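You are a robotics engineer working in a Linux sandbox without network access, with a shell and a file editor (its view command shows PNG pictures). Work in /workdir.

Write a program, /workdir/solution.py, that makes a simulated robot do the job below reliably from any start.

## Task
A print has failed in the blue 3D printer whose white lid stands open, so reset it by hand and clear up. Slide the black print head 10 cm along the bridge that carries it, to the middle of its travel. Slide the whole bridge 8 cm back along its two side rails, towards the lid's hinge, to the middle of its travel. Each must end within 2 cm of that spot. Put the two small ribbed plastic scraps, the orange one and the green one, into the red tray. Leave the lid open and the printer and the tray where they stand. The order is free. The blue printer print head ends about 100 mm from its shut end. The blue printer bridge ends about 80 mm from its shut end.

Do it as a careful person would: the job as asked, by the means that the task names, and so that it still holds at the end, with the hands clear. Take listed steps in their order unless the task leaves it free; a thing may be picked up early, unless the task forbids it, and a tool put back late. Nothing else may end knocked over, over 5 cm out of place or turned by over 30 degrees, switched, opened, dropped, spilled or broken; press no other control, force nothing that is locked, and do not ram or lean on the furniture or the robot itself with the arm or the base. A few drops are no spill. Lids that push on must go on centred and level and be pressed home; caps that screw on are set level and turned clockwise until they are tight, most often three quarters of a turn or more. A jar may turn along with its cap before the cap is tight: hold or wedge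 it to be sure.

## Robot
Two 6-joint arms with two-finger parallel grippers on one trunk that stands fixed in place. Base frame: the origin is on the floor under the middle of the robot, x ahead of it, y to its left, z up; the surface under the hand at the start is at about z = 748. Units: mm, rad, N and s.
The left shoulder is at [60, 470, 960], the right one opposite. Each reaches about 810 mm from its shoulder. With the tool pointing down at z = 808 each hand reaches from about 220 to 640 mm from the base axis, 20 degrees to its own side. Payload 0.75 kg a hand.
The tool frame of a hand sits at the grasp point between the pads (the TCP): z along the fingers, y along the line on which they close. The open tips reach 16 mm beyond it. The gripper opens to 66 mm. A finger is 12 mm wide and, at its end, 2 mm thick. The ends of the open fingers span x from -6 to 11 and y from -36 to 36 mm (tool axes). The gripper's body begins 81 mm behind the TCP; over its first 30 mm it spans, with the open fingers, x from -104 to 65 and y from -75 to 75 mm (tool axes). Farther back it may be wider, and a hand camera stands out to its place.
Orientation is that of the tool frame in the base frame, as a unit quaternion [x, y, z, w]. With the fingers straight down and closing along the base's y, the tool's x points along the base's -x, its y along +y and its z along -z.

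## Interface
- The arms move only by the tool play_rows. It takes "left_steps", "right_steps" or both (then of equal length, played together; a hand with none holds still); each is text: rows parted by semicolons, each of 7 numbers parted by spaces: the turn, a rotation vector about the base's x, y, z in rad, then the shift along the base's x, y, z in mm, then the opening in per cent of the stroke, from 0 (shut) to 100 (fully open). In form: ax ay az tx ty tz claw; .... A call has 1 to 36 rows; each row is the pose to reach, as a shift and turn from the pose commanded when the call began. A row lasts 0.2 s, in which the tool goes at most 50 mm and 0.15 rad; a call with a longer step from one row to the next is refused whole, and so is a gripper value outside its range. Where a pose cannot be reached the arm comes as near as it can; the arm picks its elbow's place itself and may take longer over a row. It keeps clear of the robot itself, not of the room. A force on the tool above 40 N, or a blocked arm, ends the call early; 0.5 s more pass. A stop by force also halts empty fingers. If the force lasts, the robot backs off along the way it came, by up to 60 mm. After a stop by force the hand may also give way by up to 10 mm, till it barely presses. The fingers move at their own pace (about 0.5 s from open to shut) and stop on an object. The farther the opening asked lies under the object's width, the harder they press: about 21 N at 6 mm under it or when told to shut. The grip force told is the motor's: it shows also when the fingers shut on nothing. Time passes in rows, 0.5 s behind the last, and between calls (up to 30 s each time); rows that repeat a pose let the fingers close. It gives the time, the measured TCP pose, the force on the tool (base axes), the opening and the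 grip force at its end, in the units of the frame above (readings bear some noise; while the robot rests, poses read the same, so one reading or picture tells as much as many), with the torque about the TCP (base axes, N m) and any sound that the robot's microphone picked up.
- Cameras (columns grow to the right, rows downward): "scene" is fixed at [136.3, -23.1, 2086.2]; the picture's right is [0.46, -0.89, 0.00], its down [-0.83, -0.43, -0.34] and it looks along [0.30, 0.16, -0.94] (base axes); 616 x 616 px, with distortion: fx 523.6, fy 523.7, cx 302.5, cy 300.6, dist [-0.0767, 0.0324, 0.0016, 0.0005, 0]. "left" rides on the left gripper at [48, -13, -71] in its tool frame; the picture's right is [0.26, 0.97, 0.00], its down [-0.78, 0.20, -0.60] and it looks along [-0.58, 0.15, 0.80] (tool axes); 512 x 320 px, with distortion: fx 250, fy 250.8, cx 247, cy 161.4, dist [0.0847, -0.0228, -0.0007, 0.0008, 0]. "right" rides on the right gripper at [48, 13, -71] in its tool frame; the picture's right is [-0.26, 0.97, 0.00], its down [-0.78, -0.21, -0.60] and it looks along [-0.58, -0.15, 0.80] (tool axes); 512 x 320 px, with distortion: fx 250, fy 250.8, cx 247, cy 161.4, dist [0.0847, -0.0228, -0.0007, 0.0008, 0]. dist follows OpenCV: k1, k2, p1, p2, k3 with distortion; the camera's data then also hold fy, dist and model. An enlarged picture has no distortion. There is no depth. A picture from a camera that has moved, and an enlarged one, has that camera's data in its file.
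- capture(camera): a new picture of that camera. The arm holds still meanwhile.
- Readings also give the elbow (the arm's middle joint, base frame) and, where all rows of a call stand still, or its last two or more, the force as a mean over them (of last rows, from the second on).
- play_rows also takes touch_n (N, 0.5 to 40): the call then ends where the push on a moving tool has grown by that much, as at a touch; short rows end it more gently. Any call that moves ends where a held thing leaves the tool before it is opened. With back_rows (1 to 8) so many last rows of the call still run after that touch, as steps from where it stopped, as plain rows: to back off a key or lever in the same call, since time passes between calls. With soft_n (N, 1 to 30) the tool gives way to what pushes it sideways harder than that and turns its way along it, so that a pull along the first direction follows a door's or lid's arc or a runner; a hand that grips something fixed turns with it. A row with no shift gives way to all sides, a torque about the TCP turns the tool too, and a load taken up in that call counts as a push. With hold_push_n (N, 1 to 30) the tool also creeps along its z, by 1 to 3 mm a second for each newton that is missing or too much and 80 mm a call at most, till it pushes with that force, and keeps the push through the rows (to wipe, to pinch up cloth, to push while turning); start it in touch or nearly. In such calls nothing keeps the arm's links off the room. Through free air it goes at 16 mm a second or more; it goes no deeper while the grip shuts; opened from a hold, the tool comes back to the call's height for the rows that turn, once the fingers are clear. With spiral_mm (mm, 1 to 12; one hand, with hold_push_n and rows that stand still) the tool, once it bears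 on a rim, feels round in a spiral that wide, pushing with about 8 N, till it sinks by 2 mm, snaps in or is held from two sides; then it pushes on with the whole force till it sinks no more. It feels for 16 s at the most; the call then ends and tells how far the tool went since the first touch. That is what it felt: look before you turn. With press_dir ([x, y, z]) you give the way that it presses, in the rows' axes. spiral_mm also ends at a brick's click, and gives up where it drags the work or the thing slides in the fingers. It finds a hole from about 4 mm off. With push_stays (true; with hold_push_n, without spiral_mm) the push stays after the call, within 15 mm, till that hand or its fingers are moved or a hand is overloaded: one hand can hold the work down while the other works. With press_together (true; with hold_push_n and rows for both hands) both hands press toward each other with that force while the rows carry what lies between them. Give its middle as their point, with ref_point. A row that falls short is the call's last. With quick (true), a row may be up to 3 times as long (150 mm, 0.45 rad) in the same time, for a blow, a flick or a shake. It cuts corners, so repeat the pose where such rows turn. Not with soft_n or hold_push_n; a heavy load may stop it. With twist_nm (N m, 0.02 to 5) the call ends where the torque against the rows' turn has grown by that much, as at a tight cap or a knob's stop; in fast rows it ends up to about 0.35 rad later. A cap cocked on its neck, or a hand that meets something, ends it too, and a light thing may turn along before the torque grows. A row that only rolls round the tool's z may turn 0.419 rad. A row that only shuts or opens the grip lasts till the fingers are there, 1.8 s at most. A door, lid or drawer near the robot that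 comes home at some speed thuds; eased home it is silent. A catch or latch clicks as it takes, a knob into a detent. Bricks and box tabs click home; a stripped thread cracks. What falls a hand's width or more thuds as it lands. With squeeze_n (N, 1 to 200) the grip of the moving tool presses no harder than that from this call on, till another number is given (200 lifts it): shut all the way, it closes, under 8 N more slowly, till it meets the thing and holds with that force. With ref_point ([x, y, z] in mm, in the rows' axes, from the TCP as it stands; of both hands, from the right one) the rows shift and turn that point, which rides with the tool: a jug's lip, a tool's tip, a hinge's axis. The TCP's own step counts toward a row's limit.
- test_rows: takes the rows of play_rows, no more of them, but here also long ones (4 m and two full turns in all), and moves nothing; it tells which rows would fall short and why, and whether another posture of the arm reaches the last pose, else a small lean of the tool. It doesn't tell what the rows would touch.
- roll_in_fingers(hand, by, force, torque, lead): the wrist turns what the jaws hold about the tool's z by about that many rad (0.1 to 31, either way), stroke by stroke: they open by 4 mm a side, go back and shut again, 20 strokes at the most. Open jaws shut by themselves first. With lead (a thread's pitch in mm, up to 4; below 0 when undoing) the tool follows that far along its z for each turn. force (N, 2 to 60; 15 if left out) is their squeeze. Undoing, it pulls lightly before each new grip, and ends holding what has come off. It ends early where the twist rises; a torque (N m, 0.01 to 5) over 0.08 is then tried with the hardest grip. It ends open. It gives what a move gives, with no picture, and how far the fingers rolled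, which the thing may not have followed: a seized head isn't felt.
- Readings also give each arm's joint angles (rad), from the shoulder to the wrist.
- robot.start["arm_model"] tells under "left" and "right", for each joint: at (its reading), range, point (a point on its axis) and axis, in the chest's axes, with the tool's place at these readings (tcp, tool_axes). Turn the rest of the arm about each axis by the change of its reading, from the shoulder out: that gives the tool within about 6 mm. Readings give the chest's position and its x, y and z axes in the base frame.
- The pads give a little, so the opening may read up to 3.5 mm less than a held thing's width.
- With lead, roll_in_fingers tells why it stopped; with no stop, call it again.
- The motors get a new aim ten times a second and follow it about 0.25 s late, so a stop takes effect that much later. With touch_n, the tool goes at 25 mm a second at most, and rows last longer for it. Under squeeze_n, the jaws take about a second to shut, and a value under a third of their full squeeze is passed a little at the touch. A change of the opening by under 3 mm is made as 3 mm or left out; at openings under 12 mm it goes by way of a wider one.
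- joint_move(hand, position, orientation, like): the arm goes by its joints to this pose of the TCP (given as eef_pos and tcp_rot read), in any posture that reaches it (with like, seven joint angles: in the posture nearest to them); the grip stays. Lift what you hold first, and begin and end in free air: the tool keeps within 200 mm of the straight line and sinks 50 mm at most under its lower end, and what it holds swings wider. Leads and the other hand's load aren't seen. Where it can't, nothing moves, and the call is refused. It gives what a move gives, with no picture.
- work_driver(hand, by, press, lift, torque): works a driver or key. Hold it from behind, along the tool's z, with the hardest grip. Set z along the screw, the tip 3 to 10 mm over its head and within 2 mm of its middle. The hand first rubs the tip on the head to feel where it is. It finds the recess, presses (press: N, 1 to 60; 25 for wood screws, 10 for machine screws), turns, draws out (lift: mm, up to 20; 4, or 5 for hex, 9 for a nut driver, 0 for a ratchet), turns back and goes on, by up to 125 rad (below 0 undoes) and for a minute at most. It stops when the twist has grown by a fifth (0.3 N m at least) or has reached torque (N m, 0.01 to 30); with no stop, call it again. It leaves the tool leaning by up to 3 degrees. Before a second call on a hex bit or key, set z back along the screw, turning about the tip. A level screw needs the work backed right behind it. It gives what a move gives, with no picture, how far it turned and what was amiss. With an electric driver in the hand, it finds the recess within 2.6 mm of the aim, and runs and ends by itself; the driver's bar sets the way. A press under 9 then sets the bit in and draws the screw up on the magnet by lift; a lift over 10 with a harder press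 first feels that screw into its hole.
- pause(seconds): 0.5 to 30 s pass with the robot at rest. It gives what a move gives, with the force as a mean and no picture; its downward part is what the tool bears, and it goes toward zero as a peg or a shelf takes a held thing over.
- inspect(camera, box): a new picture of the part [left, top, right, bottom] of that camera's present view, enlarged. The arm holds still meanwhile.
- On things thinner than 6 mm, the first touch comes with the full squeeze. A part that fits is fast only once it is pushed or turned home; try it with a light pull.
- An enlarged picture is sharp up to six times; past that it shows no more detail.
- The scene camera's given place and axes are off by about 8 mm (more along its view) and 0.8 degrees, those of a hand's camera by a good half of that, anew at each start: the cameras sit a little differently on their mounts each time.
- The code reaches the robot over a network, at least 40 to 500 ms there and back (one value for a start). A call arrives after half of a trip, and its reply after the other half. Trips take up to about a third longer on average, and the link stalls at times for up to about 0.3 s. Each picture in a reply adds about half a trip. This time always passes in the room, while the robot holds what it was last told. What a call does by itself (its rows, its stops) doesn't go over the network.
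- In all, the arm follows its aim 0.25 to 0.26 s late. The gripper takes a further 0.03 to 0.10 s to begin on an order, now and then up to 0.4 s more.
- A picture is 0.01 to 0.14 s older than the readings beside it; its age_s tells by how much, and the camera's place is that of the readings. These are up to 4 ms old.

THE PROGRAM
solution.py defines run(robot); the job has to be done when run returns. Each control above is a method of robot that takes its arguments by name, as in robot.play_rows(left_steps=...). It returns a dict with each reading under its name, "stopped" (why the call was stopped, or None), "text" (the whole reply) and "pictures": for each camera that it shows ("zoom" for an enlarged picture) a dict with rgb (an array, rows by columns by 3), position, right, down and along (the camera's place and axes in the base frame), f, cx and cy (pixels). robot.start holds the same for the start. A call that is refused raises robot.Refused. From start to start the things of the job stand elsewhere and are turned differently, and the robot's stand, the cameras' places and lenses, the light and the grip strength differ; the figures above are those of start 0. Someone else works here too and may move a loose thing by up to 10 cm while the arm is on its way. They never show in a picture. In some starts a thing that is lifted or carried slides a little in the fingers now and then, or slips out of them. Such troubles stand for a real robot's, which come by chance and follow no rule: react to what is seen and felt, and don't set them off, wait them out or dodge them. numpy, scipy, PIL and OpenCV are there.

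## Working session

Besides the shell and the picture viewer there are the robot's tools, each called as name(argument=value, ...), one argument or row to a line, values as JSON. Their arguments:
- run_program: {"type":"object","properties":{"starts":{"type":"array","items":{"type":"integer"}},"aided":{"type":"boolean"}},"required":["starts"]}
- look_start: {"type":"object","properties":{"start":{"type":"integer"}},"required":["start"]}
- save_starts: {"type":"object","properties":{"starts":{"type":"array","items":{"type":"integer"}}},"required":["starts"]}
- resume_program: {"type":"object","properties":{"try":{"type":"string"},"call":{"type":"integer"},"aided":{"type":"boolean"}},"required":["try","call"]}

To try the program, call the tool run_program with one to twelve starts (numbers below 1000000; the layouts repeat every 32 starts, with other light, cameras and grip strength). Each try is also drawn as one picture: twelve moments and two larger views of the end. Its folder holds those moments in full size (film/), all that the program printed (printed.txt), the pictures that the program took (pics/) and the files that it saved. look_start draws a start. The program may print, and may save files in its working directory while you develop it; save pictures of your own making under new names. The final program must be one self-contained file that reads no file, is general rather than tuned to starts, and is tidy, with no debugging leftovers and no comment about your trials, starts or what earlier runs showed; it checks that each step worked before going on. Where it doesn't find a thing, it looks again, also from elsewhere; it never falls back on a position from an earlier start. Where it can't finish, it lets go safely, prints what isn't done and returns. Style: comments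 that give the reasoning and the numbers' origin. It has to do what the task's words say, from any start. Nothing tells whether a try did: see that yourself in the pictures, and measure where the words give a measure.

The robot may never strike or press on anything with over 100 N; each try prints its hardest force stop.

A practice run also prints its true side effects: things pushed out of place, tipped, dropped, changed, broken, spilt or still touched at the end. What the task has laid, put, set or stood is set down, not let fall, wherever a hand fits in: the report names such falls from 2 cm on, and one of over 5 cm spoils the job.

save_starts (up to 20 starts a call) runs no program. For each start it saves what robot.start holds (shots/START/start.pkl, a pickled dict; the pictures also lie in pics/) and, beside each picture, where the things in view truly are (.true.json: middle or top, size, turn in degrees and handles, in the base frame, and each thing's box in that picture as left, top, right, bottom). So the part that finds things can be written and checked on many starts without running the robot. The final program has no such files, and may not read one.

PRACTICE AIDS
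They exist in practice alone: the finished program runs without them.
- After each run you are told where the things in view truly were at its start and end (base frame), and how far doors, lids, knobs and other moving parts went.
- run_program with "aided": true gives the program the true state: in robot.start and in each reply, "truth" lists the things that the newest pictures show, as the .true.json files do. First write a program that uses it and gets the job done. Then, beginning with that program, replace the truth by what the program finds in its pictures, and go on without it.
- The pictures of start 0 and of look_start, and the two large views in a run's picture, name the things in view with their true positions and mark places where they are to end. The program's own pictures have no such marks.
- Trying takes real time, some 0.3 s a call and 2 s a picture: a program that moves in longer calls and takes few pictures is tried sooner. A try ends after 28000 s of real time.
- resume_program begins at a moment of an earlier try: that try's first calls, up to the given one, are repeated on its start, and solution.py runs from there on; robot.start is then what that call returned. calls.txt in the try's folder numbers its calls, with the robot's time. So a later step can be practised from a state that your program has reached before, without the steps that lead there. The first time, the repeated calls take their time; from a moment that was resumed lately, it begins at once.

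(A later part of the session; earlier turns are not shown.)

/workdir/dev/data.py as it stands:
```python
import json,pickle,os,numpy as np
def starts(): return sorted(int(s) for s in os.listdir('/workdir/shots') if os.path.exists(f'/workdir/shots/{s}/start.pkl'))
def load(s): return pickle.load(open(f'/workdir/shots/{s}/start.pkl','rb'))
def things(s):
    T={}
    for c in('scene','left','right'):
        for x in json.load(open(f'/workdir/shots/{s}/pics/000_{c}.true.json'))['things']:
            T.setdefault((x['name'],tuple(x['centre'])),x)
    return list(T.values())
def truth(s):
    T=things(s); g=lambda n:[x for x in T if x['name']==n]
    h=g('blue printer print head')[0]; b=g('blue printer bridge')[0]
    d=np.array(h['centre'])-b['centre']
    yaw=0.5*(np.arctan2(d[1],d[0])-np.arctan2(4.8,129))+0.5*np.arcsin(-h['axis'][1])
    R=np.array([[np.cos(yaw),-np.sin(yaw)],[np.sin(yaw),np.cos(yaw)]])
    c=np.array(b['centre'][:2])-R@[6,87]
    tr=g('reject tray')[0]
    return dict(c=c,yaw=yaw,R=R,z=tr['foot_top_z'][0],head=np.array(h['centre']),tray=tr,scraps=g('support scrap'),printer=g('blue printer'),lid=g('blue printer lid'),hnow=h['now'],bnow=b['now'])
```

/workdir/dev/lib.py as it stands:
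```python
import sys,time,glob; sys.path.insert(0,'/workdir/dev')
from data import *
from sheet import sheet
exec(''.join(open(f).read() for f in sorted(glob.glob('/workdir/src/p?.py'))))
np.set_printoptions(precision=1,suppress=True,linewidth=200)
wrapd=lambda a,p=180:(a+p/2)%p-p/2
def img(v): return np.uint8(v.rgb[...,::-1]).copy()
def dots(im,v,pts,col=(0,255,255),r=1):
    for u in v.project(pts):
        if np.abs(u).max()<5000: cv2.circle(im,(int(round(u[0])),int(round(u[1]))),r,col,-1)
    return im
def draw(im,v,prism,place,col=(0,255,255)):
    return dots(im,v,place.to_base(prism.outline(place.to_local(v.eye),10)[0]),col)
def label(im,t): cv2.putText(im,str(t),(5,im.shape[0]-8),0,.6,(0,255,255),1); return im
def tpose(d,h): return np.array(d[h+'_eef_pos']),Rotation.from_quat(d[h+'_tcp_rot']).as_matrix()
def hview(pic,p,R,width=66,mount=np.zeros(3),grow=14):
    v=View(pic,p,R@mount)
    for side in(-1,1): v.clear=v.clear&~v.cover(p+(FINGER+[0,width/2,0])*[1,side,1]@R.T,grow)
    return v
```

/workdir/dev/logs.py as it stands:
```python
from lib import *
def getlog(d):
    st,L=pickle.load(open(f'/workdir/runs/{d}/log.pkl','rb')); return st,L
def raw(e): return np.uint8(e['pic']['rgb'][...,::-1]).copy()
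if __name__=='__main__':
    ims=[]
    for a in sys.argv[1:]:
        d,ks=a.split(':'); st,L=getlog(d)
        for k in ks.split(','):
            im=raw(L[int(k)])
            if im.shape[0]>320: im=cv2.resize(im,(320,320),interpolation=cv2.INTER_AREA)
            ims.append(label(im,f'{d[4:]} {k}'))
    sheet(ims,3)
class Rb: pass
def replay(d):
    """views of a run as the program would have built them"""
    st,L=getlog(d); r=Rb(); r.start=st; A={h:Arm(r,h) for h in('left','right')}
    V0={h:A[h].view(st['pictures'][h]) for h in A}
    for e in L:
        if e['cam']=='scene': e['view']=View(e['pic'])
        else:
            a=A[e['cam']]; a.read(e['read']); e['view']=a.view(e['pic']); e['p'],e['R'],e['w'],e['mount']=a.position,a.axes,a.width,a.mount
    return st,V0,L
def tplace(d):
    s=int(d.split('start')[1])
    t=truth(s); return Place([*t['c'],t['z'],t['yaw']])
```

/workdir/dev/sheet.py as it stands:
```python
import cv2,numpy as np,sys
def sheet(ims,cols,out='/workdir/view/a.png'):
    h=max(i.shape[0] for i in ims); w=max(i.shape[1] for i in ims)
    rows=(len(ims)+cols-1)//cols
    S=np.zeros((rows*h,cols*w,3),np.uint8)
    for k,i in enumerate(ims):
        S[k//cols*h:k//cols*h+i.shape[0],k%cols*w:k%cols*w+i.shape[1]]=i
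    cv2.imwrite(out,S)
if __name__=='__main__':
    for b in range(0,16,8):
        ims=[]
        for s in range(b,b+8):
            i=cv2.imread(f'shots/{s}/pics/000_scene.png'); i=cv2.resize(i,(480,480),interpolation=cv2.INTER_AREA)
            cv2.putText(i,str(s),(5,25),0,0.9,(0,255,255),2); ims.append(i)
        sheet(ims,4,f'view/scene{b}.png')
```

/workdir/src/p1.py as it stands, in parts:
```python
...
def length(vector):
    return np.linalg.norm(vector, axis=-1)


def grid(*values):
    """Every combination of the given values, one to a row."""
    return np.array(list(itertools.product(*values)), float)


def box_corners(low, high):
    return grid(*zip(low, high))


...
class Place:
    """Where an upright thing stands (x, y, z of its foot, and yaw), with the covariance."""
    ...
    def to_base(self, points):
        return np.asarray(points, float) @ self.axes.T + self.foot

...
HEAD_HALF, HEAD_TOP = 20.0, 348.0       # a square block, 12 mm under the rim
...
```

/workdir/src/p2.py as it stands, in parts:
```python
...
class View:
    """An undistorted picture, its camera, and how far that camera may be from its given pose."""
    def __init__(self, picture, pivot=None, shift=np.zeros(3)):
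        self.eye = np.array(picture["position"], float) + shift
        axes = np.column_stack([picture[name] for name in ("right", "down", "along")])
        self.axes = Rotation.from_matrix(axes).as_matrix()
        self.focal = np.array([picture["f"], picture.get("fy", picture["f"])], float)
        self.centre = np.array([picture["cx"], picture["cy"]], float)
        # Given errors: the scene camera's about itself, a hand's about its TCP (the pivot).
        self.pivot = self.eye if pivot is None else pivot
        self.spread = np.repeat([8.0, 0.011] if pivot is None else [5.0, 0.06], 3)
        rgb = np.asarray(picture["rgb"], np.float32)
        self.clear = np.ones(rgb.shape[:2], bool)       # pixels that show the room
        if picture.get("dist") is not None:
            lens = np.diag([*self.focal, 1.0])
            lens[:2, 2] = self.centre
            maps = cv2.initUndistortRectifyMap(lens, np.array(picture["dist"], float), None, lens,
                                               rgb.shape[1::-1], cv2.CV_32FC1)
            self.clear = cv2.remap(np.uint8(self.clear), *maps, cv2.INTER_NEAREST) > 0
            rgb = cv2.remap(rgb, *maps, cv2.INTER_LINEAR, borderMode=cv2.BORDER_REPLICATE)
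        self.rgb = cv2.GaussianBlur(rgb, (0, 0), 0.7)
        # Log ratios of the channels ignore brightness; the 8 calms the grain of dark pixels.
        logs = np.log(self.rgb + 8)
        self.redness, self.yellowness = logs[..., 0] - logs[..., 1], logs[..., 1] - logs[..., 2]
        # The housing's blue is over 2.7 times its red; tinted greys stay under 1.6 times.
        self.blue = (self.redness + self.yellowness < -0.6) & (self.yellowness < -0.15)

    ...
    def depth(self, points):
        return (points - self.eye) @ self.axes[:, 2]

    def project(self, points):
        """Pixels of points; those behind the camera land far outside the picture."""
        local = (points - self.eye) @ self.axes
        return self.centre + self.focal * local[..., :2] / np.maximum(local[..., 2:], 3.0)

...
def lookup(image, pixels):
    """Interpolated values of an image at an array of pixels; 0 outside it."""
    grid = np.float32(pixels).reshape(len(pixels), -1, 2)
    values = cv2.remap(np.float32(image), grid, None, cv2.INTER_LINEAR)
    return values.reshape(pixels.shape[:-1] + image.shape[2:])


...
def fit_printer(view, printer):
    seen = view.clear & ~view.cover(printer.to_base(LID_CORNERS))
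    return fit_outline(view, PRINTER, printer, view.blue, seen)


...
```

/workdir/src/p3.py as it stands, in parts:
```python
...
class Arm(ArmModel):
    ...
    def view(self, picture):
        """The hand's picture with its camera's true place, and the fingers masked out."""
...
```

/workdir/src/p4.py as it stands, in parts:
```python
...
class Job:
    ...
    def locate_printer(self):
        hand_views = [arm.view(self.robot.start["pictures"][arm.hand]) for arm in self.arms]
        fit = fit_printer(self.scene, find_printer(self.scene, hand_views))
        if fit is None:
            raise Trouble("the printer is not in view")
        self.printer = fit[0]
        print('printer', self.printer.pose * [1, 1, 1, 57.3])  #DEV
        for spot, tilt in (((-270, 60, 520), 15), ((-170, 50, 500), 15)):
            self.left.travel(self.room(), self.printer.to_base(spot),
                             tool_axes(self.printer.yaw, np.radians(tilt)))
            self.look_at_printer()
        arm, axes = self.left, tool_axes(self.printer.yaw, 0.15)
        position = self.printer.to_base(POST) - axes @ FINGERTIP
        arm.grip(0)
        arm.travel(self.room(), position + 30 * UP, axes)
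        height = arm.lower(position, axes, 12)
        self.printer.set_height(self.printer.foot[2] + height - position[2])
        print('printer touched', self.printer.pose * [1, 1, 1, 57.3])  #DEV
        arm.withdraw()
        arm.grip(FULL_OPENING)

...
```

View /workdir/view/a.png

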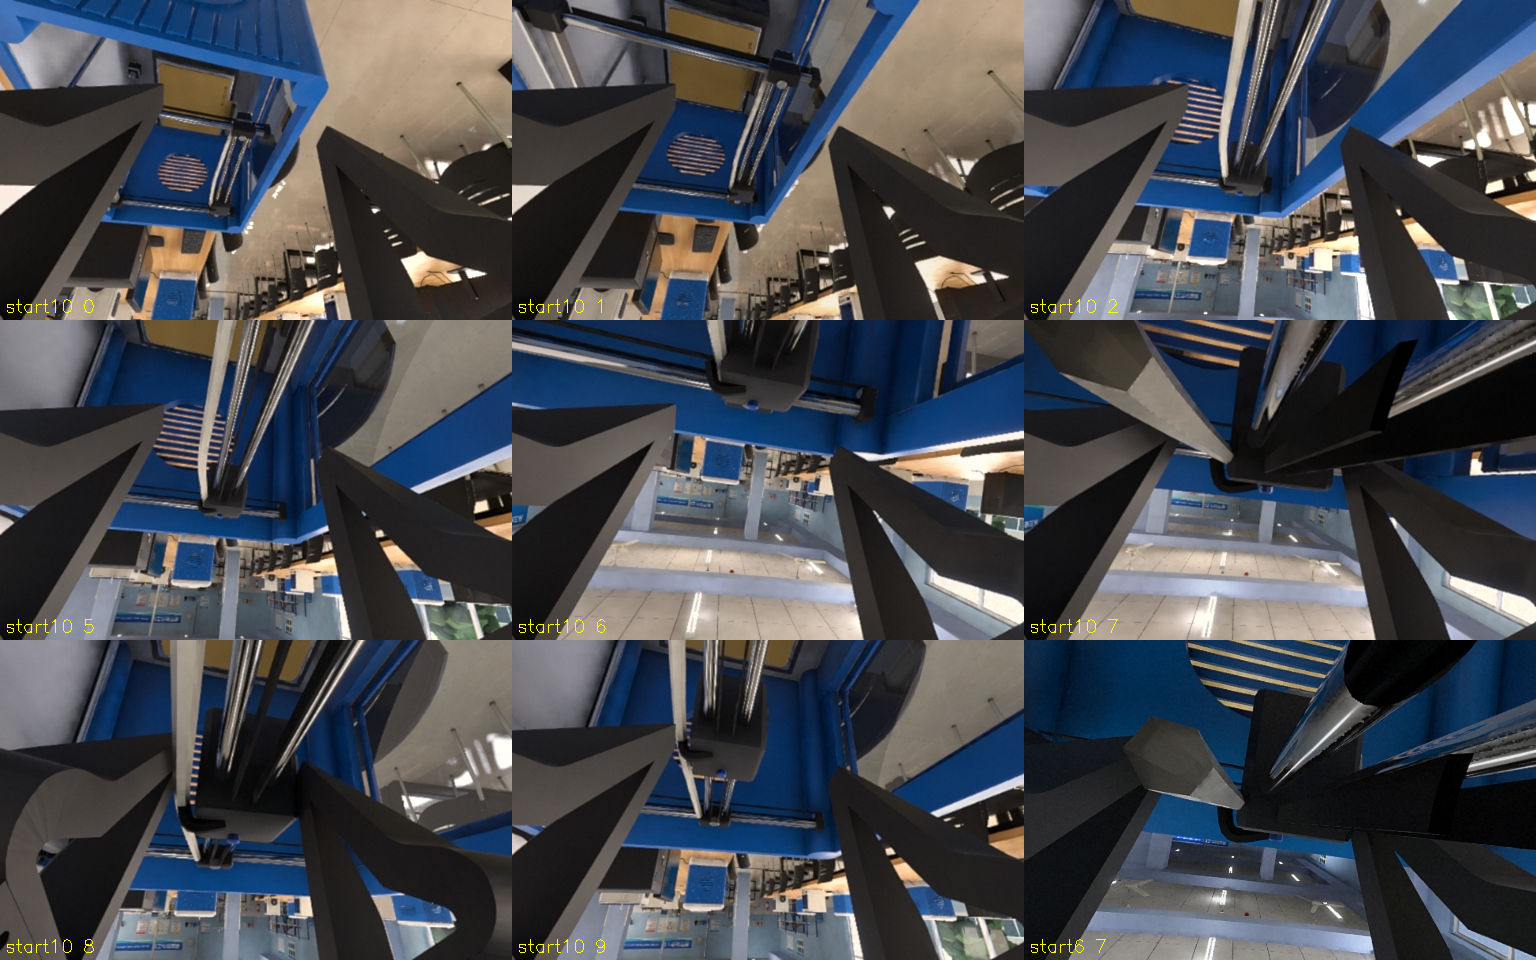

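```bash
cd /workdir/dev && python - <<'E'
from data import *
for s in (0,6,10,42,134):
  for x in things(s):
    if 'head' in x['name'] or 'bridge' in x['name']: print(s,{k:v for k,v in x.items() if k not in('box',)})
E
cat > t_head0.py <<'E'
from logs import *
import os
out=[]
for d in sorted(os.listdir('/workdir/runs')):
    if not os.path.exists(f'/workdir/runs/{d}/log.pkl') or int(d[:3])<10: continue
    st,V0,L=replay(d); P=tplace(d); P.covariance=np.diag(np.square([3,3,1,.01]))
    now={}
    for k,e in enumerate(L):
        for x in e['truth'] or []:
            if 'now' in x: now[x['name']]=x['now']
        if e['cam']!='left' or 'look_at_printer' not in e['by']: continue
        fit=fit_printer(e['view'],P)
        if fit is None: print(d,k,'nofit'); continue
        v=fit[1]; h=np.array([135-now.get('blue printer print head',0),now.get('blue printer bridge',160)-68.5])
        out.append(dict(d=d,k=k,view=v.__dict__,P=fit[0].pose,h=h))
        for n in('redness','yellowness','rgb'): v.__dict__[n]=np.float16(v.__dict__[n])
pickle.dump(out,open('heads.pkl','wb')); print(len(out))
E
python t_head0.py
```

```text
0 {'name': 'blue printer print head', 'centre': [673.0, 471.0, 1074.0], 'moves': 'slides', 'axis': [-1.0, -0.01, 0.0], 'now': 0.0, 'shut_open': [0.0, 200.0]}
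0 {'name': 'blue printer bridge', 'centre': [544.0, 465.0, 1080.0], 'moves': 'slides', 'axis': [-0.01, 1.0, 0.0], 'now': 160.0, 'shut_open': [0.0, 165.0]}
6 {'name': 'blue printer print head', 'centre': [736.0, 644.0, 1076.0], 'moves': 'slides', 'axis': [-1.0, -0.03, 0.0], 'now': 0.0, 'shut_open': [0.0, 200.0]}
6 {'name': 'blue printer bridge', 'centre': [607.0, 635.0, 1082.0], 'moves': 'slides', 'axis': [-0.03, 1.0, 0.0], 'now': 160.0, 'shut_open': [0.0, 165.0]}
10 {'name': 'blue printer print head', 'centre': [699.0, 239.0, 1072.0], 'moves': 'slides', 'axis': [-0.99, 0.12, 0.0], 'now': 0.0, 'shut_open': [0.0, 200.0]}
10 {'name': 'blue printer bridge', 'centre': [571.0, 250.0, 1077.0], 'moves': 'slides', 'axis': [0.12, 0.99, 0.0], 'now': 160.0, 'shut_open': [0.0, 165.0]}
42 {'name': 'blue printer print head', 'centre': [699.0, 239.0, 1072.0], 'moves': 'slides', 'axis': [-0.99, 0.12, 0.0], 'now': 0.0, 'shut_open': [0.0, 200.0]}
42 {'name': 'blue printer bridge', 'centre': [571.0, 250.0, 1077.0], 'moves': 'slides', 'axis': [0.12, 0.99, 0.0], 'now': 160.0, 'shut_open': [0.0, 165.0]}
134 {'name': 'blue printer print head', 'centre': [736.0, 644.0, 1076.0], 'moves': 'slides', 'axis': [-1.0, -0.03, 0.0], 'now': 0.0, 'shut_open': [0.0, 200.0]}
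134 {'name': 'blue printer bridge', 'centre': [607.0, 635.0, 1082.0], 'moves': 'slides', 'axis': [-0.03, 1.0, 0.0], 'now': 160.0, 'shut_open': [0.0, 165.0]}
76
```

```bash
cd /workdir/dev && cat > t_head1.py <<'E'
from lib import *
def heads():
    H=pickle.load(open('heads.pkl','rb'))
    for e in H:
        v=View.__new__(View); v.__dict__=e['view']; e['view']=v
        for n in('redness','yellowness','rgb'): v.__dict__[n]=np.float32(v.__dict__[n])
        e['P']=Place(e['P'])
    return H
if __name__=='__main__':
    ims=[]
    for e in heads():
        v,P,h=e['view'],e['P'],e['h']
        c=P.to_base([*h,335]); d=length(c-v.eye)
        if d>290: continue
        u=v.project(c); r=250*55/v.depth(c)
        M=np.array([[110/r,0,110-u[0]*110/r],[0,110/r,110-u[1]*110/r]])
        im=cv2.warpAffine(img(v),M,(220,220),flags=cv2.INTER_CUBIC); im=np.uint8(255*(im/255)**.7)
        pts=np.vstack([box_corners((-20,-20,306),(20,20,348)),[[9,0,350]]])+[*h,0]
        for q in v.project(P.to_base(pts))@M[:,:2].T+M[:,2]: cv2.circle(im,(int(q[0]),int(q[1])),1,(0,255,255),-1)
        ims.append(label(im,f"{e['d'][1:3]}_{e['d'][9:]} {e['k']} {h[0]:.0f}"))
    sheet(ims,8)
E
python t_head1.py
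```

```text
(no output)
```

View /workdir/view/a.png

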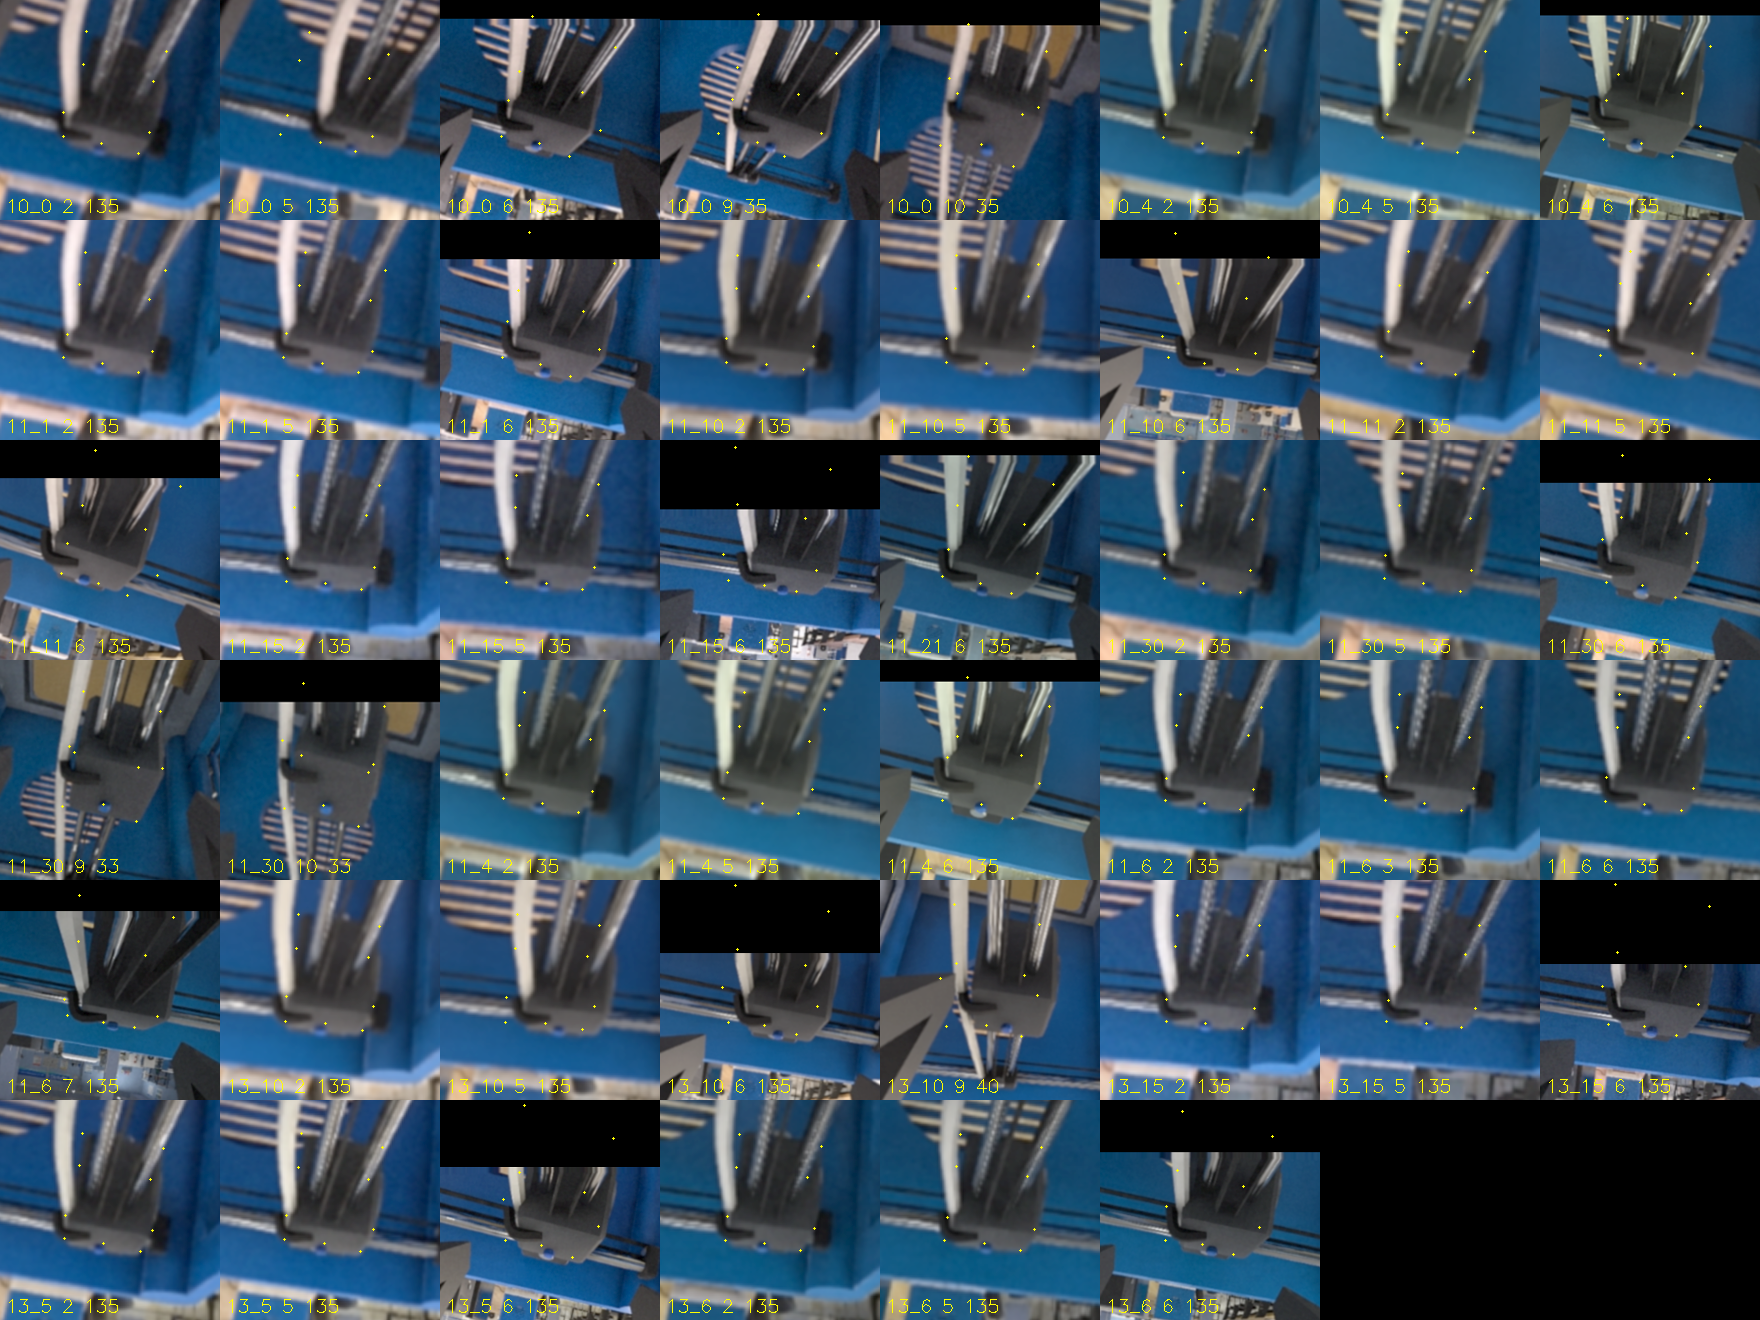

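```bash
cd /workdir/dev && cat > t_head2.py <<'E'
from t_head1 import *
def find_head(view, printer, dbg=None):
    brightness = view.rgb.min(-1) / np.median(view.rgb[view.blue, 2])
    plain = ~view.blue & (view.yellowness < 0.4)
    black, white = plain * np.clip(3 - 2.5 * brightness, 0, 1), plain * np.clip(2*brightness - 1.6, 0, 1)
    spots = grid(range(-75, 146, 2), range(-75, 104, 2), [0])
    def share(image, points, follows=(1, 1, 1)):
        pixels = view.project(printer.to_base((spots * follows)[:, None] + points))
        return lookup(np.where(view.clear, image - 0.5, 0), pixels).mean(1) + 0.5
    body = np.vstack([grid((-16, -5, 5, 16), (-16, -8, 8, 16), [HEAD_TOP]), grid([-19],(-16,-5,5,16),(342,336)), grid([-15], (-16,-8,0,8), (308,318))])
    around = np.vstack([grid((-16, 0, 16), (26, 30), (HEAD_TOP,)), grid((25, 29), (-18, 12, 18), [HEAD_TOP + 3]),grid((-22,-26),(-18,-3,12,18),[296])])
    x = np.arange(-90, 141, 10.)
    tube = np.c_[x, -26.5 + 5.5 * ((x - 35) / 130) ** 2, 0 * x + 345]
    A=share(black, body); B=share(black, around)
    T=share(white, tube, (0, 1, 0)) - 0.5*share(white, tube - [0, 8, 0], (0, 1, 0))- 0.5*share(white, tube + [0, 8, 0], (0, 1, 0))
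    score = A - 0.7 * B + 0.5 * T
    i = np.argmax(score)
    far=length(spots-spots[i])>16
    return spots[i, :2], (A[i],B[i],T[i],score[i],score[far].max())
for e in heads():
    v,P,h=e['view'],e['P'],e['h']; c=P.to_base([*h,348]); d=c-v.eye
    t=time.time(); f,s=find_head(v,P)
    print(e['d'],e['k'],'h',h,'d %.0f ang %.0f'%(length(d),np.degrees(np.arccos(-d[2]/length(d)))),'row %.0f'%v.project(c)[1],'err',f-h,np.round(s,2).tolist(), '<<<' if abs(f-h).max()>7 else '')
print(time.time()-t)
E
python t_head2.py
```

```text
010_start0 0 h [135.   91.5] d 509 ang 63 row 218 err [0.  5.5] [0.9800000190734863, 0.15000000596046448, 0.7099999785423279, 1.2300000190734863, 0.9599999785423279] 
010_start0 1 h [135.   91.5] d 423 ang 61 row 202 err [8.  5.5] [0.9700000286102295, 0.36000001430511475, 0.8299999833106995, 1.1299999952316284, 1.0800000429153442] <<<
010_start0 2 h [135.   91.5] d 266 ang 74 row 191 err [10.   9.5] [0.8999999761581421, 0.0, 0.47999998927116394, 1.1399999856948853, 1.0499999523162842] <<<
010_start0 5 h [135.   12.6] d 263 ang 77 row 201 err [-8.  14.4] [0.9300000071525574, 0.17000000178813934, 0.23000000417232513, 0.9300000071525574, 0.7799999713897705] <<<
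010_start0 6 h [135.   12.6] d 122 ang 66 row 117 err [8.  2.4] [0.800000011920929, 0.1899999976158142, 0.07999999821186066, 0.699999988079071, 0.5600000023841858] <<<
010_start0 9 h [35.3 20.1] d 122 ang 66 row 115 err [9.7 6.9] [0.8799999952316284, 0.1899999976158142, 0.1599999964237213, 0.8299999833106995, 0.8299999833106995] <<<
010_start0 10 h [35.3 20.1] d 176 ang 43 row 74 err [9.7 6.9] [0.9399999976158142, 0.10000000149011612, 0.4000000059604645, 1.0700000524520874, 0.8299999833106995] <<<
010_start4 0 h [135.   91.5] d 531 ang 66 row 231 err [2.  5.5] [1.0, 0.18000000715255737, 0.6700000166893005, 1.2100000381469727, 0.9800000190734863] 
010_start4 1 h [135.   91.5] d 415 ang 61 row 211 err [2.  5.5] [1.0, 0.17000000178813934, 0.699999988079071, 1.2300000190734863, 0.9300000071525574] 
010_start4 2 h [135.   91.5] d 266 ang 74 row 195 err [8.  3.5] [0.9800000190734863, 0.23999999463558197, 0.6399999856948853, 1.1399999856948853, 1.090000033378601] <<<
010_start4 5 h [135.   18.2] d 263 ang 74 row 200 err [-10.    0.8] [0.9900000095367432, 0.23999999463558197, 0.550000011920929, 1.090000033378601, 0.9700000286102295] <<<
010_start4 6 h [135.   18.2] d 124 ang 64 row 117 err [8.  0.8] [0.9399999976158142, 0.12999999523162842, 0.14000000059604645, 0.9100000262260437, 0.8399999737739563] <<<
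011_start1 0 h [135.   91.5] d 515 ang 65 row 224 err [-6.   3.5] [1.0, 0.3400000035762787, 0.8799999952316284, 1.190000057220459, 1.0399999618530273] 
011_start1 1 h [135.   91.5] d 417 ang 62 row 204 err [2.  5.5] [0.9900000095367432, 0.33000001311302185, 0.8299999833106995, 1.1699999570846558, 0.9300000071525574] 
011_start1 2 h [135.   91.5] d 270 ang 74 row 189 err [4.  3.5] [1.0, 0.25999999046325684, 0.7400000095367432, 1.190000057220459, 1.0199999809265137] 
011_start1 5 h [135.   59.1] d 269 ang 73 row 188 err [0.  3.9] [0.949999988079071, 0.18000000715255737, 0.699999988079071, 1.1699999570846558, 0.8500000238418579] 
011_start1 6 h [135.   59.1] d 129 ang 66 row 94 err [8.  5.9] [0.9900000095367432, 0.25999999046325684, 0.1599999964237213, 0.8799999952316284, 0.6700000166893005] <<<
011_start10 0 h [135.   91.5] d 538 ang 64 row 211 err [6.  1.5] [0.9900000095367432, 0.3499999940395355, 0.7900000214576721, 1.1299999952316284, 1.0099999904632568] 
011_start10 1 h [135.   91.5] d 427 ang 61 row 196 err [4.  5.5] [0.9700000286102295, 0.2800000011920929, 0.7699999809265137, 1.159999966621399, 0.9599999785423279] 
011_start10 2 h [135.   91.5] d 279 ang 73 row 191 err [2.  9.5] [0.9200000166893005, 0.12999999523162842, 0.5099999904632568, 1.090000033378601, 0.8299999833106995] <<<
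011_start10 5 h [135.   53.6] d 277 ang 73 row 187 err [2.  7.4] [0.949999988079071, 0.25, 0.5600000023841858, 1.059999942779541, 0.8299999833106995] <<<
011_start10 6 h [135.   53.6] d 133 ang 77 row 95 err [ 8.  13.4] [0.949999988079071, 0.20999999344348907, 0.23999999463558197, 0.9200000166893005, 0.7400000095367432] <<<
011_start11 0 h [135.   91.5] d 522 ang 64 row 219 err [2.  3.5] [1.0, 0.38999998569488525, 0.8199999928474426, 1.1399999856948853, 0.9200000166893005] 
011_start11 1 h [135.   91.5] d 418 ang 61 row 207 err [2.  1.5] [0.9800000190734863, 0.4099999964237213, 0.8299999833106995, 1.1100000143051147, 0.9900000095367432] 
011_start11 2 h [135.   91.5] d 271 ang 72 row 182 err [8.  3.5] [1.0, 0.20000000298023224, 0.7200000286102295, 1.2200000286102295, 1.1100000143051147] <<<
011_start11 5 h [135.   10.5] d 269 ang 73 row 192 err [-8.   6.5] [0.9700000286102295, 0.25999999046325684, 0.44999998807907104, 1.0199999809265137, 0.8899999856948853] <<<
011_start11 6 h [135.   10.5] d 129 ang 70 row 96 err [ 0.  -3.5] [0.8899999856948853, 0.23000000417232513, 0.10999999940395355, 0.7799999713897705, 0.6299999952316284] 
011_start15 0 h [135.   91.5] d 523 ang 65 row 207 err [0.  3.5] [0.9900000095367432, 0.28999999165534973, 0.8700000047683716, 1.2200000286102295, 0.949999988079071] 
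011_start15 1 h [135.   91.5] d 421 ang 62 row 190 err [0.  3.5] [0.9900000095367432, 0.30000001192092896, 0.8799999952316284, 1.2100000381469727, 0.9200000166893005] 
011_start15 2 h [135.   91.5] d 276 ang 74 row 180 err [-8.   5.5] [1.0, 0.1899999976158142, 0.699999988079071, 1.2200000286102295, 1.090000033378601] <<<
011_start15 5 h [135.   56.2] d 278 ang 74 row 178 err [-4.   4.8] [0.949999988079071, 0.20000000298023224, 0.5799999833106995, 1.100000023841858, 0.8799999952316284] 
011_start15 6 h [135.   56.2] d 133 ang 74 row 68 err [ 8.  12.8] [0.8600000143051147, 0.25999999046325684, 0.09000000357627869, 0.7200000286102295, 0.6499999761581421] <<<
011_start21 0 h [135.   91.5] d 550 ang 65 row 221 err [2.  3.5] [1.0, 0.3499999940395355, 0.8600000143051147, 1.1799999475479126, 0.9200000166893005] 
011_start21 1 h [135.   91.5] d 433 ang 61 row 203 err [2.  3.5] [0.9800000190734863, 0.28999999165534973, 0.8100000023841858, 1.1799999475479126, 0.9399999976158142] 
011_start21 2 h [135.   91.5] d 289 ang 72 row 184 err [2.  3.5] [1.0, 0.15000000596046448, 0.7200000286102295, 1.25, 1.0199999809265137] 
011_start21 5 h [135.   58.6] d 287 ang 71 row 187 err [6.  2.4] [0.9900000095367432, 0.10000000149011612, 0.4699999988079071, 1.159999966621399, 0.8999999761581421] 
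011_start21 6 h [135.   58.6] d 148 ang 71 row 103 err [4.  4.4] [0.949999988079071, 0.11999999731779099, 0.23000000417232513, 0.9700000286102295, 0.6299999952316284] 
011_start30 0 h [135.   91.5] d 531 ang 65 row 215 err [-2.   3.5] [1.0, 0.15000000596046448, 0.8600000143051147, 1.3300000429153442, 1.0499999523162842] 
011_start30 1 h [135.   91.5] d 423 ang 62 row 200 err [6.  5.5] [0.9599999785423279, 0.15000000596046448, 0.8199999928474426, 1.2699999809265137, 1.1100000143051147] 
011_start30 2 h [135.   91.5] d 276 ang 74 row 184 err [0.  7.5] [0.9200000166893005, 0.029999999329447746, 0.6600000262260437, 1.2200000286102295, 0.9900000095367432] <<<
011_start30 5 h [135.   16.9] d 272 ang 74 row 191 err [0.  6.1] [1.0, 0.2800000011920929, 0.5199999809265137, 1.059999942779541, 0.8399999737739563] 
011_start30 6 h [135.   16.9] d 131 ang 63 row 88 err [6.  4.1] [0.9200000166893005, 0.25, 0.03999999910593033, 0.7599999904632568, 0.6399999856948853] 
011_start30 9 h [33.  20.9] d 138 ang 47 row 130 err [2.  4.1] [0.9800000190734863, 0.25999999046325684, 0.5699999928474426, 1.0800000429153442, 0.8299999833106995] 
011_start30 10 h [33.  20.9] d 185 ang 43 row 61 err [2.  6.1] [0.9800000190734863, 0.30000001192092896, 0.4699999988079071, 1.0099999904632568, 0.8500000238418579] 
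011_start4 0 h [135.   91.5] d 532 ang 66 row 230 err [2.  5.5] [0.9800000190734863, 0.20999999344348907, 0.6899999976158142, 1.1799999475479126, 1.0299999713897705] 
011_start4 1 h [135.   91.5] d 415 ang 61 row 212 err [-4.   5.5] [0.9800000190734863, 0.23999999463558197, 0.7400000095367432, 1.1799999475479126, 0.9100000262260437] 
011_start4 2 h [135.   91.5] d 276 ang 73 row 193 err [-4.   3.5] [1.0, 0.20000000298023224, 0.7400000095367432, 1.2300000190734863, 0.9900000095367432] 
011_start4 5 h [135.   14.1] d 272 ang 72 row 193 err [0.  2.9] [0.9399999976158142, 0.23999999463558197, 0.6100000143051147, 1.0800000429153442, 0.8500000238418579] 
011_start4 6 h [135.   14.1] d 134 ang 61 row 104 err [4.  0.9] [1.0, 0.27000001072883606, 0.07999999821186066, 0.8500000238418579, 0.6399999856948853] 
011_start6 0 h [135.   91.5] d 515 ang 65 row 225 err [0.  3.5] [1.0, 0.18000000715255737, 0.7900000214576721, 1.2699999809265137, 1.0700000524520874] 
011_start6 1 h [135.   91.5] d 407 ang 62 row 205 err [0.  5.5] [0.9800000190734863, 0.12999999523162842, 0.7699999809265137, 1.2799999713897705, 0.9700000286102295] 
011_start6 2 h [135.   91.5] d 264 ang 75 row 201 err [-4.   5.5] [0.9399999976158142, 0.09000000357627869, 0.6499999761581421, 1.2000000476837158, 0.9399999976158142] 
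011_start6 3 h [135.   91.5] d 267 ang 73 row 191 err [2.  3.5] [0.9900000095367432, 0.10000000149011612, 0.7099999785423279, 1.2799999713897705, 1.090000033378601] 
011_start6 6 h [135.  11.] d 260 ang 74 row 204 err [-4.  6.] [0.9800000190734863, 0.30000001192092896, 0.699999988079071, 1.1200000047683716, 0.8799999952316284] 
011_start6 7 h [135.  11.] d 124 ang 80 row 108 err [ 6. 10.] [0.8799999952316284, 0.20000000298023224, 0.2800000011920929, 0.8799999952316284, 0.7599999904632568] <<<
013_start10 0 h [135.   91.5] d 542 ang 64 row 210 err [6.  3.5] [0.9900000095367432, 0.3499999940395355, 0.8299999833106995, 1.159999966621399, 1.0199999809265137] 
013_start10 1 h [135.   91.5] d 435 ang 61 row 195 err [10.   3.5] [0.9200000166893005, 0.20000000298023224, 0.8100000023841858, 1.190000057220459, 1.090000033378601] <<<
013_start10 2 h [135.   91.5] d 276 ang 72 row 186 err [2.  5.5] [0.9300000071525574, 0.20000000298023224, 0.6100000143051147, 1.090000033378601, 0.9100000262260437] 
013_start10 5 h [135.   47.6] d 259 ang 73 row 188 err [2.  9.4] [0.9700000286102295, 0.2199999988079071, 0.5099999904632568, 1.0700000524520874, 0.8999999761581421] <<<
013_start10 6 h [135.   47.6] d 128 ang 69 row 65 err [ 8.  11.4] [0.8700000047683716, 0.23999999463558197, 0.07999999821186066, 0.7400000095367432, 0.5799999833106995] <<<
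013_start10 9 h [40.3  8. ] d 142 ang 58 row 120 err [-5.3 11. ] [0.949999988079071, 0.07999999821186066, 0.019999999552965164, 0.8999999761581421, 0.8700000047683716] <<<
013_start15 0 h [135.   91.5] d 524 ang 64 row 205 err [0.  3.5] [1.0, 0.28999999165534973, 0.8600000143051147, 1.2300000190734863, 1.0099999904632568] 
013_start15 1 h [135.   91.5] d 425 ang 62 row 190 err [0.  5.5] [0.9800000190734863, 0.1899999976158142, 0.7900000214576721, 1.2400000095367432, 0.949999988079071] 
013_start15 2 h [135.   91.5] d 266 ang 75 row 186 err [-4.   5.5] [0.9599999785423279, 0.17000000178813934, 0.7200000286102295, 1.2000000476837158, 1.0] 
013_start15 5 h [135.   51.4] d 255 ang 76 row 192 err [-4.   5.6] [0.9100000262260437, 0.20999999344348907, 0.7099999785423279, 1.1200000047683716, 0.9200000166893005] 
013_start15 6 h [135.   51.4] d 126 ang 66 row 56 err [0.  5.6] [0.8600000143051147, 0.25, -0.009999999776482582, 0.6800000071525574, 0.4300000071525574] 
013_start5 0 h [135.   91.5] d 537 ang 66 row 220 err [4.  3.5] [0.9900000095367432, 0.3499999940395355, 0.800000011920929, 1.1399999856948853, 0.9399999976158142] 
013_start5 1 h [135.   91.5] d 417 ang 62 row 204 err [10.   3.5] [0.949999988079071, 0.20000000298023224, 0.800000011920929, 1.2100000381469727, 1.1100000143051147] <<<
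013_start5 2 h [135.   91.5] d 261 ang 74 row 189 err [6.  3.5] [0.9900000095367432, 0.17000000178813934, 0.5, 1.1200000047683716, 1.0] 
013_start5 5 h [135.   52.7] d 250 ang 73 row 193 err [2.  4.3] [0.9900000095367432, 0.17000000178813934, 0.47999998927116394, 1.1100000143051147, 0.7900000214576721] 
013_start5 6 h [135.   52.7] d 121 ang 65 row 73 err [10.   8.3] [0.9100000262260437, 0.20000000298023224, 0.09000000357627869, 0.8100000023841858, 0.7300000190734863] <<<
013_start6 0 h [135.   91.5] d 525 ang 66 row 227 err [6.  3.5] [0.9900000095367432, 0.18000000715255737, 0.8199999928474426, 1.2799999713897705, 1.149999976158142] 
013_start6 1 h [135.   91.5] d 415 ang 62 row 208 err [4.  3.5] [0.9800000190734863, 0.2199999988079071, 0.8700000047683716, 1.2599999904632568, 1.0299999713897705] 
013_start6 2 h [135.   91.5] d 265 ang 73 row 187 err [-10.    3.5] [0.9900000095367432, 0.23999999463558197, 0.699999988079071, 1.1799999475479126, 1.1299999952316284] <<<
013_start6 5 h [135.   13.8] d 255 ang 74 row 204 err [-6.   5.2] [0.9800000190734863, 0.17000000178813934, 0.6299999952316284, 1.1799999475479126, 0.9200000166893005] 
013_start6 6 h [135.   13.8] d 129 ang 68 row 83 err [2.  9.2] [0.9399999976158142, 0.27000001072883606, 0.14000000059604645, 0.8199999928474426, 0.5699999928474426] <<<
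0.09004855155944824
```

```bash
cd /workdir/dev && cat > t_head3.py <<'E'
from t_head1 import *
H=[e for e in heads() if e['k'] in (0,1,2,3,10) ]
W=[]
for e in H:
    view=e['view']; b = view.rgb.min(-1) / np.median(view.rgb[view.blue, 2])
    W.append(np.float32((~view.blue & (view.yellowness < 0.4)) * np.clip(2*b - 1.6, 0, 1)*view.clear))
for x in range(-90,131,20):
    yz=grid(np.arange(-34,-10,1.),range(325,356,2)); tot=0; n=0
    for e,w in zip(H,W):
        pts=np.c_[np.full(len(yz),x),yz[:,0]+e['h'][1],yz[:,1]][:,None]+[[0,-2,0],[0,0,0],[0,2,0]]
        px=e['view'].project(e['P'].to_base(pts))
        if lookup(e['view'].clear,px).min()<1: continue
        tot=tot+lookup(w,px).mean(1); n+=1
    i=np.argsort(-tot)[:5]; print(x,n,yz[i].mean(0),tot[i[0]]/n)
E
python t_head3.py
```

```text
-90 28 [-19.4 353.4] 0.7659999
-70 28 [-19.4 347. ] 0.8569642
-50 32 [-19.4 341. ] 0.8581708
-30 39 [-19.8 337. ] 0.85555357
-10 41 [-21.2 339. ] 0.8502921
10 42 [-22.6 340.2] 0.890475
30 44 [-23.  337.8] 0.8676765
50 45 [-23. 339.] 0.8642639
70 45 [-22.4 341.4] 0.86269665
90 45 [-21.4 340.6] 0.88238424
110 45 [-20.4 337.8] 0.8431583
130 45 [-19.6 330.2] 0.73260975
```

```bash
cd /workdir/dev && cat > t_head2.py <<'E'
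from t_head1 import *
def find_head(view, printer, dbg=None):
    brightness = view.rgb.min(-1) / np.median(view.rgb[view.blue, 2])
    plain = ~view.blue & (view.yellowness < 0.4)
    black, white = plain * np.clip(3 - 2.5 * brightness, 0, 1), plain * np.clip(2*brightness - 1.6, 0, 1)
    spots = grid(range(-75, 146, 2), range(-75, 104, 2), [0])
    def share(image, points, follows=(1, 1, 1)):
        pixels = view.project(printer.to_base((spots * follows)[:, None] + points))
        return lookup(np.where(view.clear, image - 0.5, 0), pixels).mean(1) + 0.5
    body = np.vstack([grid((-16, -5, 5, 16), (-16, -8, 8, 16), [HEAD_TOP]), grid([-19],(-12,-5,5,16),(342,336)), grid([-15], (-14,-8,0,8), (308,318))])
    around = np.vstack([grid((-16, 0, 16), (24, 28), (HEAD_TOP,)), grid((24, 28), (-18, 12, 18), [HEAD_TOP + 2]),grid((-22,-26),(-18,-3,12,18),[298])])
    tube = grid(range(-70, 121, 10), (-23, -21, -19), [340])
    A=share(black, body); B=share(black, around)
    T=share(white, tube, (0, 1, 0)) - share(white, tube - [0, 8, 0], (0, 1, 0))
    score = A - 0.7 * B + 0.5 * T
    i = np.argmax(score)
    far=length(spots-spots[i])>25
    w=np.maximum(0,score-score[i]+0.1)*~far
    return w@spots[:, :2]/w.sum(), (A[i],B[i],T[i],score[i],score[far].max())
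R={}
for e in heads():
    v,P,h=e['view'],e['P'],e['h']; c=P.to_base([*h,348]); d=c-v.eye
    f,s=find_head(v,P)
    R.setdefault(min(e['k'],9),[]).append([*(f-h),*s])
for k,r in sorted(R.items()):
    r=np.array(r); print(k,len(r),'mean',r[:,:2].mean(0),'sd',r[:,:2].std(0),'max',abs(r[:,:2]).max(0),'score min %.2f  second max %.2f'%(r[:,5].min(),r[:,6].max()))
print(np.array(R[9]))
E
python t_head2.py
```

```text
0 14 mean [-41.4  -0.8] sd [86.2  0.5] max [207.2   1.8] score min 0.92  second max 1.02
1 14 mean [2.1 0.4] sd [1.6 0.8] max [5.2 1.9] score min 1.04  second max 1.02
2 14 mean [ 3.2 -0.2] sd [2.8 1.3] max [6.8 2.4] score min 0.97  second max 0.86
3 1 mean [ 2.4 -1.4] sd [0. 0.] max [2.4 1.4] score min 1.09  second max 0.77
5 13 mean [-1.9  1.5] sd [4.1 3.7] max [10.6 11.5] score min 0.83  second max 0.90
6 14 mean [3.6 3.1] sd [2.7 4.6] max [ 7.4 10. ] score min 0.71  second max 0.87
7 1 mean [1.7 4.7] sd [0. 0.] max [1.7 4.7] score min 0.95  second max 0.65
9 5 mean [1.1 3.9] sd [3.1 2.8] max [4.7 9.1] score min 0.83  second max 0.92
[[ 1.9  4.6  0.9  0.1  0.2  0.9  0.6]
 [ 4.2  3.2  1.   0.3  0.4  1.   0.8]
 [ 1.4  1.5  1.   0.1  0.3  1.1  0.9]
 [ 2.9  1.4  0.9  0.4  0.4  0.8  0.7]
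 [-4.7  9.1  0.9  0.1  0.2  1.   0.7]]
```

```bash
cd /workdir && ls runs/013_start6; sed -n '35,42p' runs/013_start6/calls.txt | cut -c1-600; grep -n "stopped" runs/013_start6/printed.txt | cut -c1-900; cat dev/e4.py | head -50
```

```text
calls.txt
film
film.png
log.pkl
pics
printed.txt
solution.py
35 41.0 s capture
36 45.1 s play_rows
37 48.2 s play_rows
38 49.4 s play_rows
39 51.6 s play_rows
40 52.8 s play_rows
41 54.0 s play_rows
42 57.5 s play_rows
44:stopped in row 13 (left hand): the force on the tool passed its limit at 40 N (the readings are from after the stop); the commanded pose is now the measured one
def run(robot):
  for hand,az,t,z in(('right',0,30,50),('left',75,45,250)):
    a=Arm(robot,hand); R=tool(az,t); A=rz(np.radians(az))
    p=SHOULDER[hand]+A@[np.sqrt(530**2-z**2),0,z]+R[:,2]*L3
    a.goq(ik(hand,p,R)); cmd=p.copy()
    def show(tag):
        P,Rr=pose(a.r,hand)
        print(tag,'t%.1f'%a.r['t'],(A.T@(P-cmd)).round(0),((joints(a.r,hand)-ik(hand,cmd,R))*1000).round(0)[[0,1,2,4]],np.round(A.T@a.r[hand+'_force']),(a.r['stopped'] or '')[:100])
    def rel(v,n,tag,hold=0,**kw):
        v=A@np.array(v,float); cmd[:]+=v
        a.r=robot.play_rows(**{hand+'_steps':';'.join('0 0 0 %f %f %f 100'%tuple(v*min(k,n)/n) for k in range(1,n+1+hold))},**kw); show(tag)
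    def pause(s): a.r=robot.pause(seconds=s); show('pause')
    show('at'); pause(3); rel([0,0,0],5,'still')
    rel([0,0,-50],5,'down'); pause(3)
    for k in range(5): rel([0,0,20],3,'up20')
    pause(3); rel([0,0,0],10,'still')
    for k in range(5): rel([0,0,-10],2,'down10')
    rel([0,0,-50],2,'downfast'); rel([0,0,100],3,'upfast'); rel([0,0,-100],30,'downslow'); rel([0,0,100],30,'upslow')
    rel([0,30,0],3,'left'); rel([0,-30,0],3,'right')
  print(' '*3000)
```

```bash
cd /workdir/dev && python - <<'E'
from logs import *
ims=[]
for d in('010_start0','010_start4'):
    st,L=getlog(d)
    for k,e in enumerate(L):
        if 'set_down' in e['by']: ims.append(label(raw(e),f'{d[4:]} {k} {e["cam"]}'))
sheet(ims[:12],3)
E
cat t_plan.py
```

```text
from lib import *
class Rb: pass
for s in (map(int,sys.argv[1:]) if sys.argv[1:] else range(32)):
    t=truth(s); r=Rb(); r.start=load(s); j=Job(r)
    j.printer=Place([*t['c'],t['z'],t['yaw']]); j.tray=Place([*t['tray']['centre'][:2],t['z'],np.radians(t['tray']['yaw'])])
    j.scraps={c:Scrap([*x['centre'][:2],t['z'],np.radians(x['yaw'])],SCRAP_SIZE,1,0) for c,x in zip(COLOURS,t['scraps'])}
    print('==',s); t0=time.time()
    rel={a:j.best_release(a,'orange',*j.tray_spots()) for a in j.arms}
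    a=min(j.arms,key=lambda a:rel[a][0])
    for c in COLOURS: j.best_grasp(a,c,rel[a][2],0.3)
```

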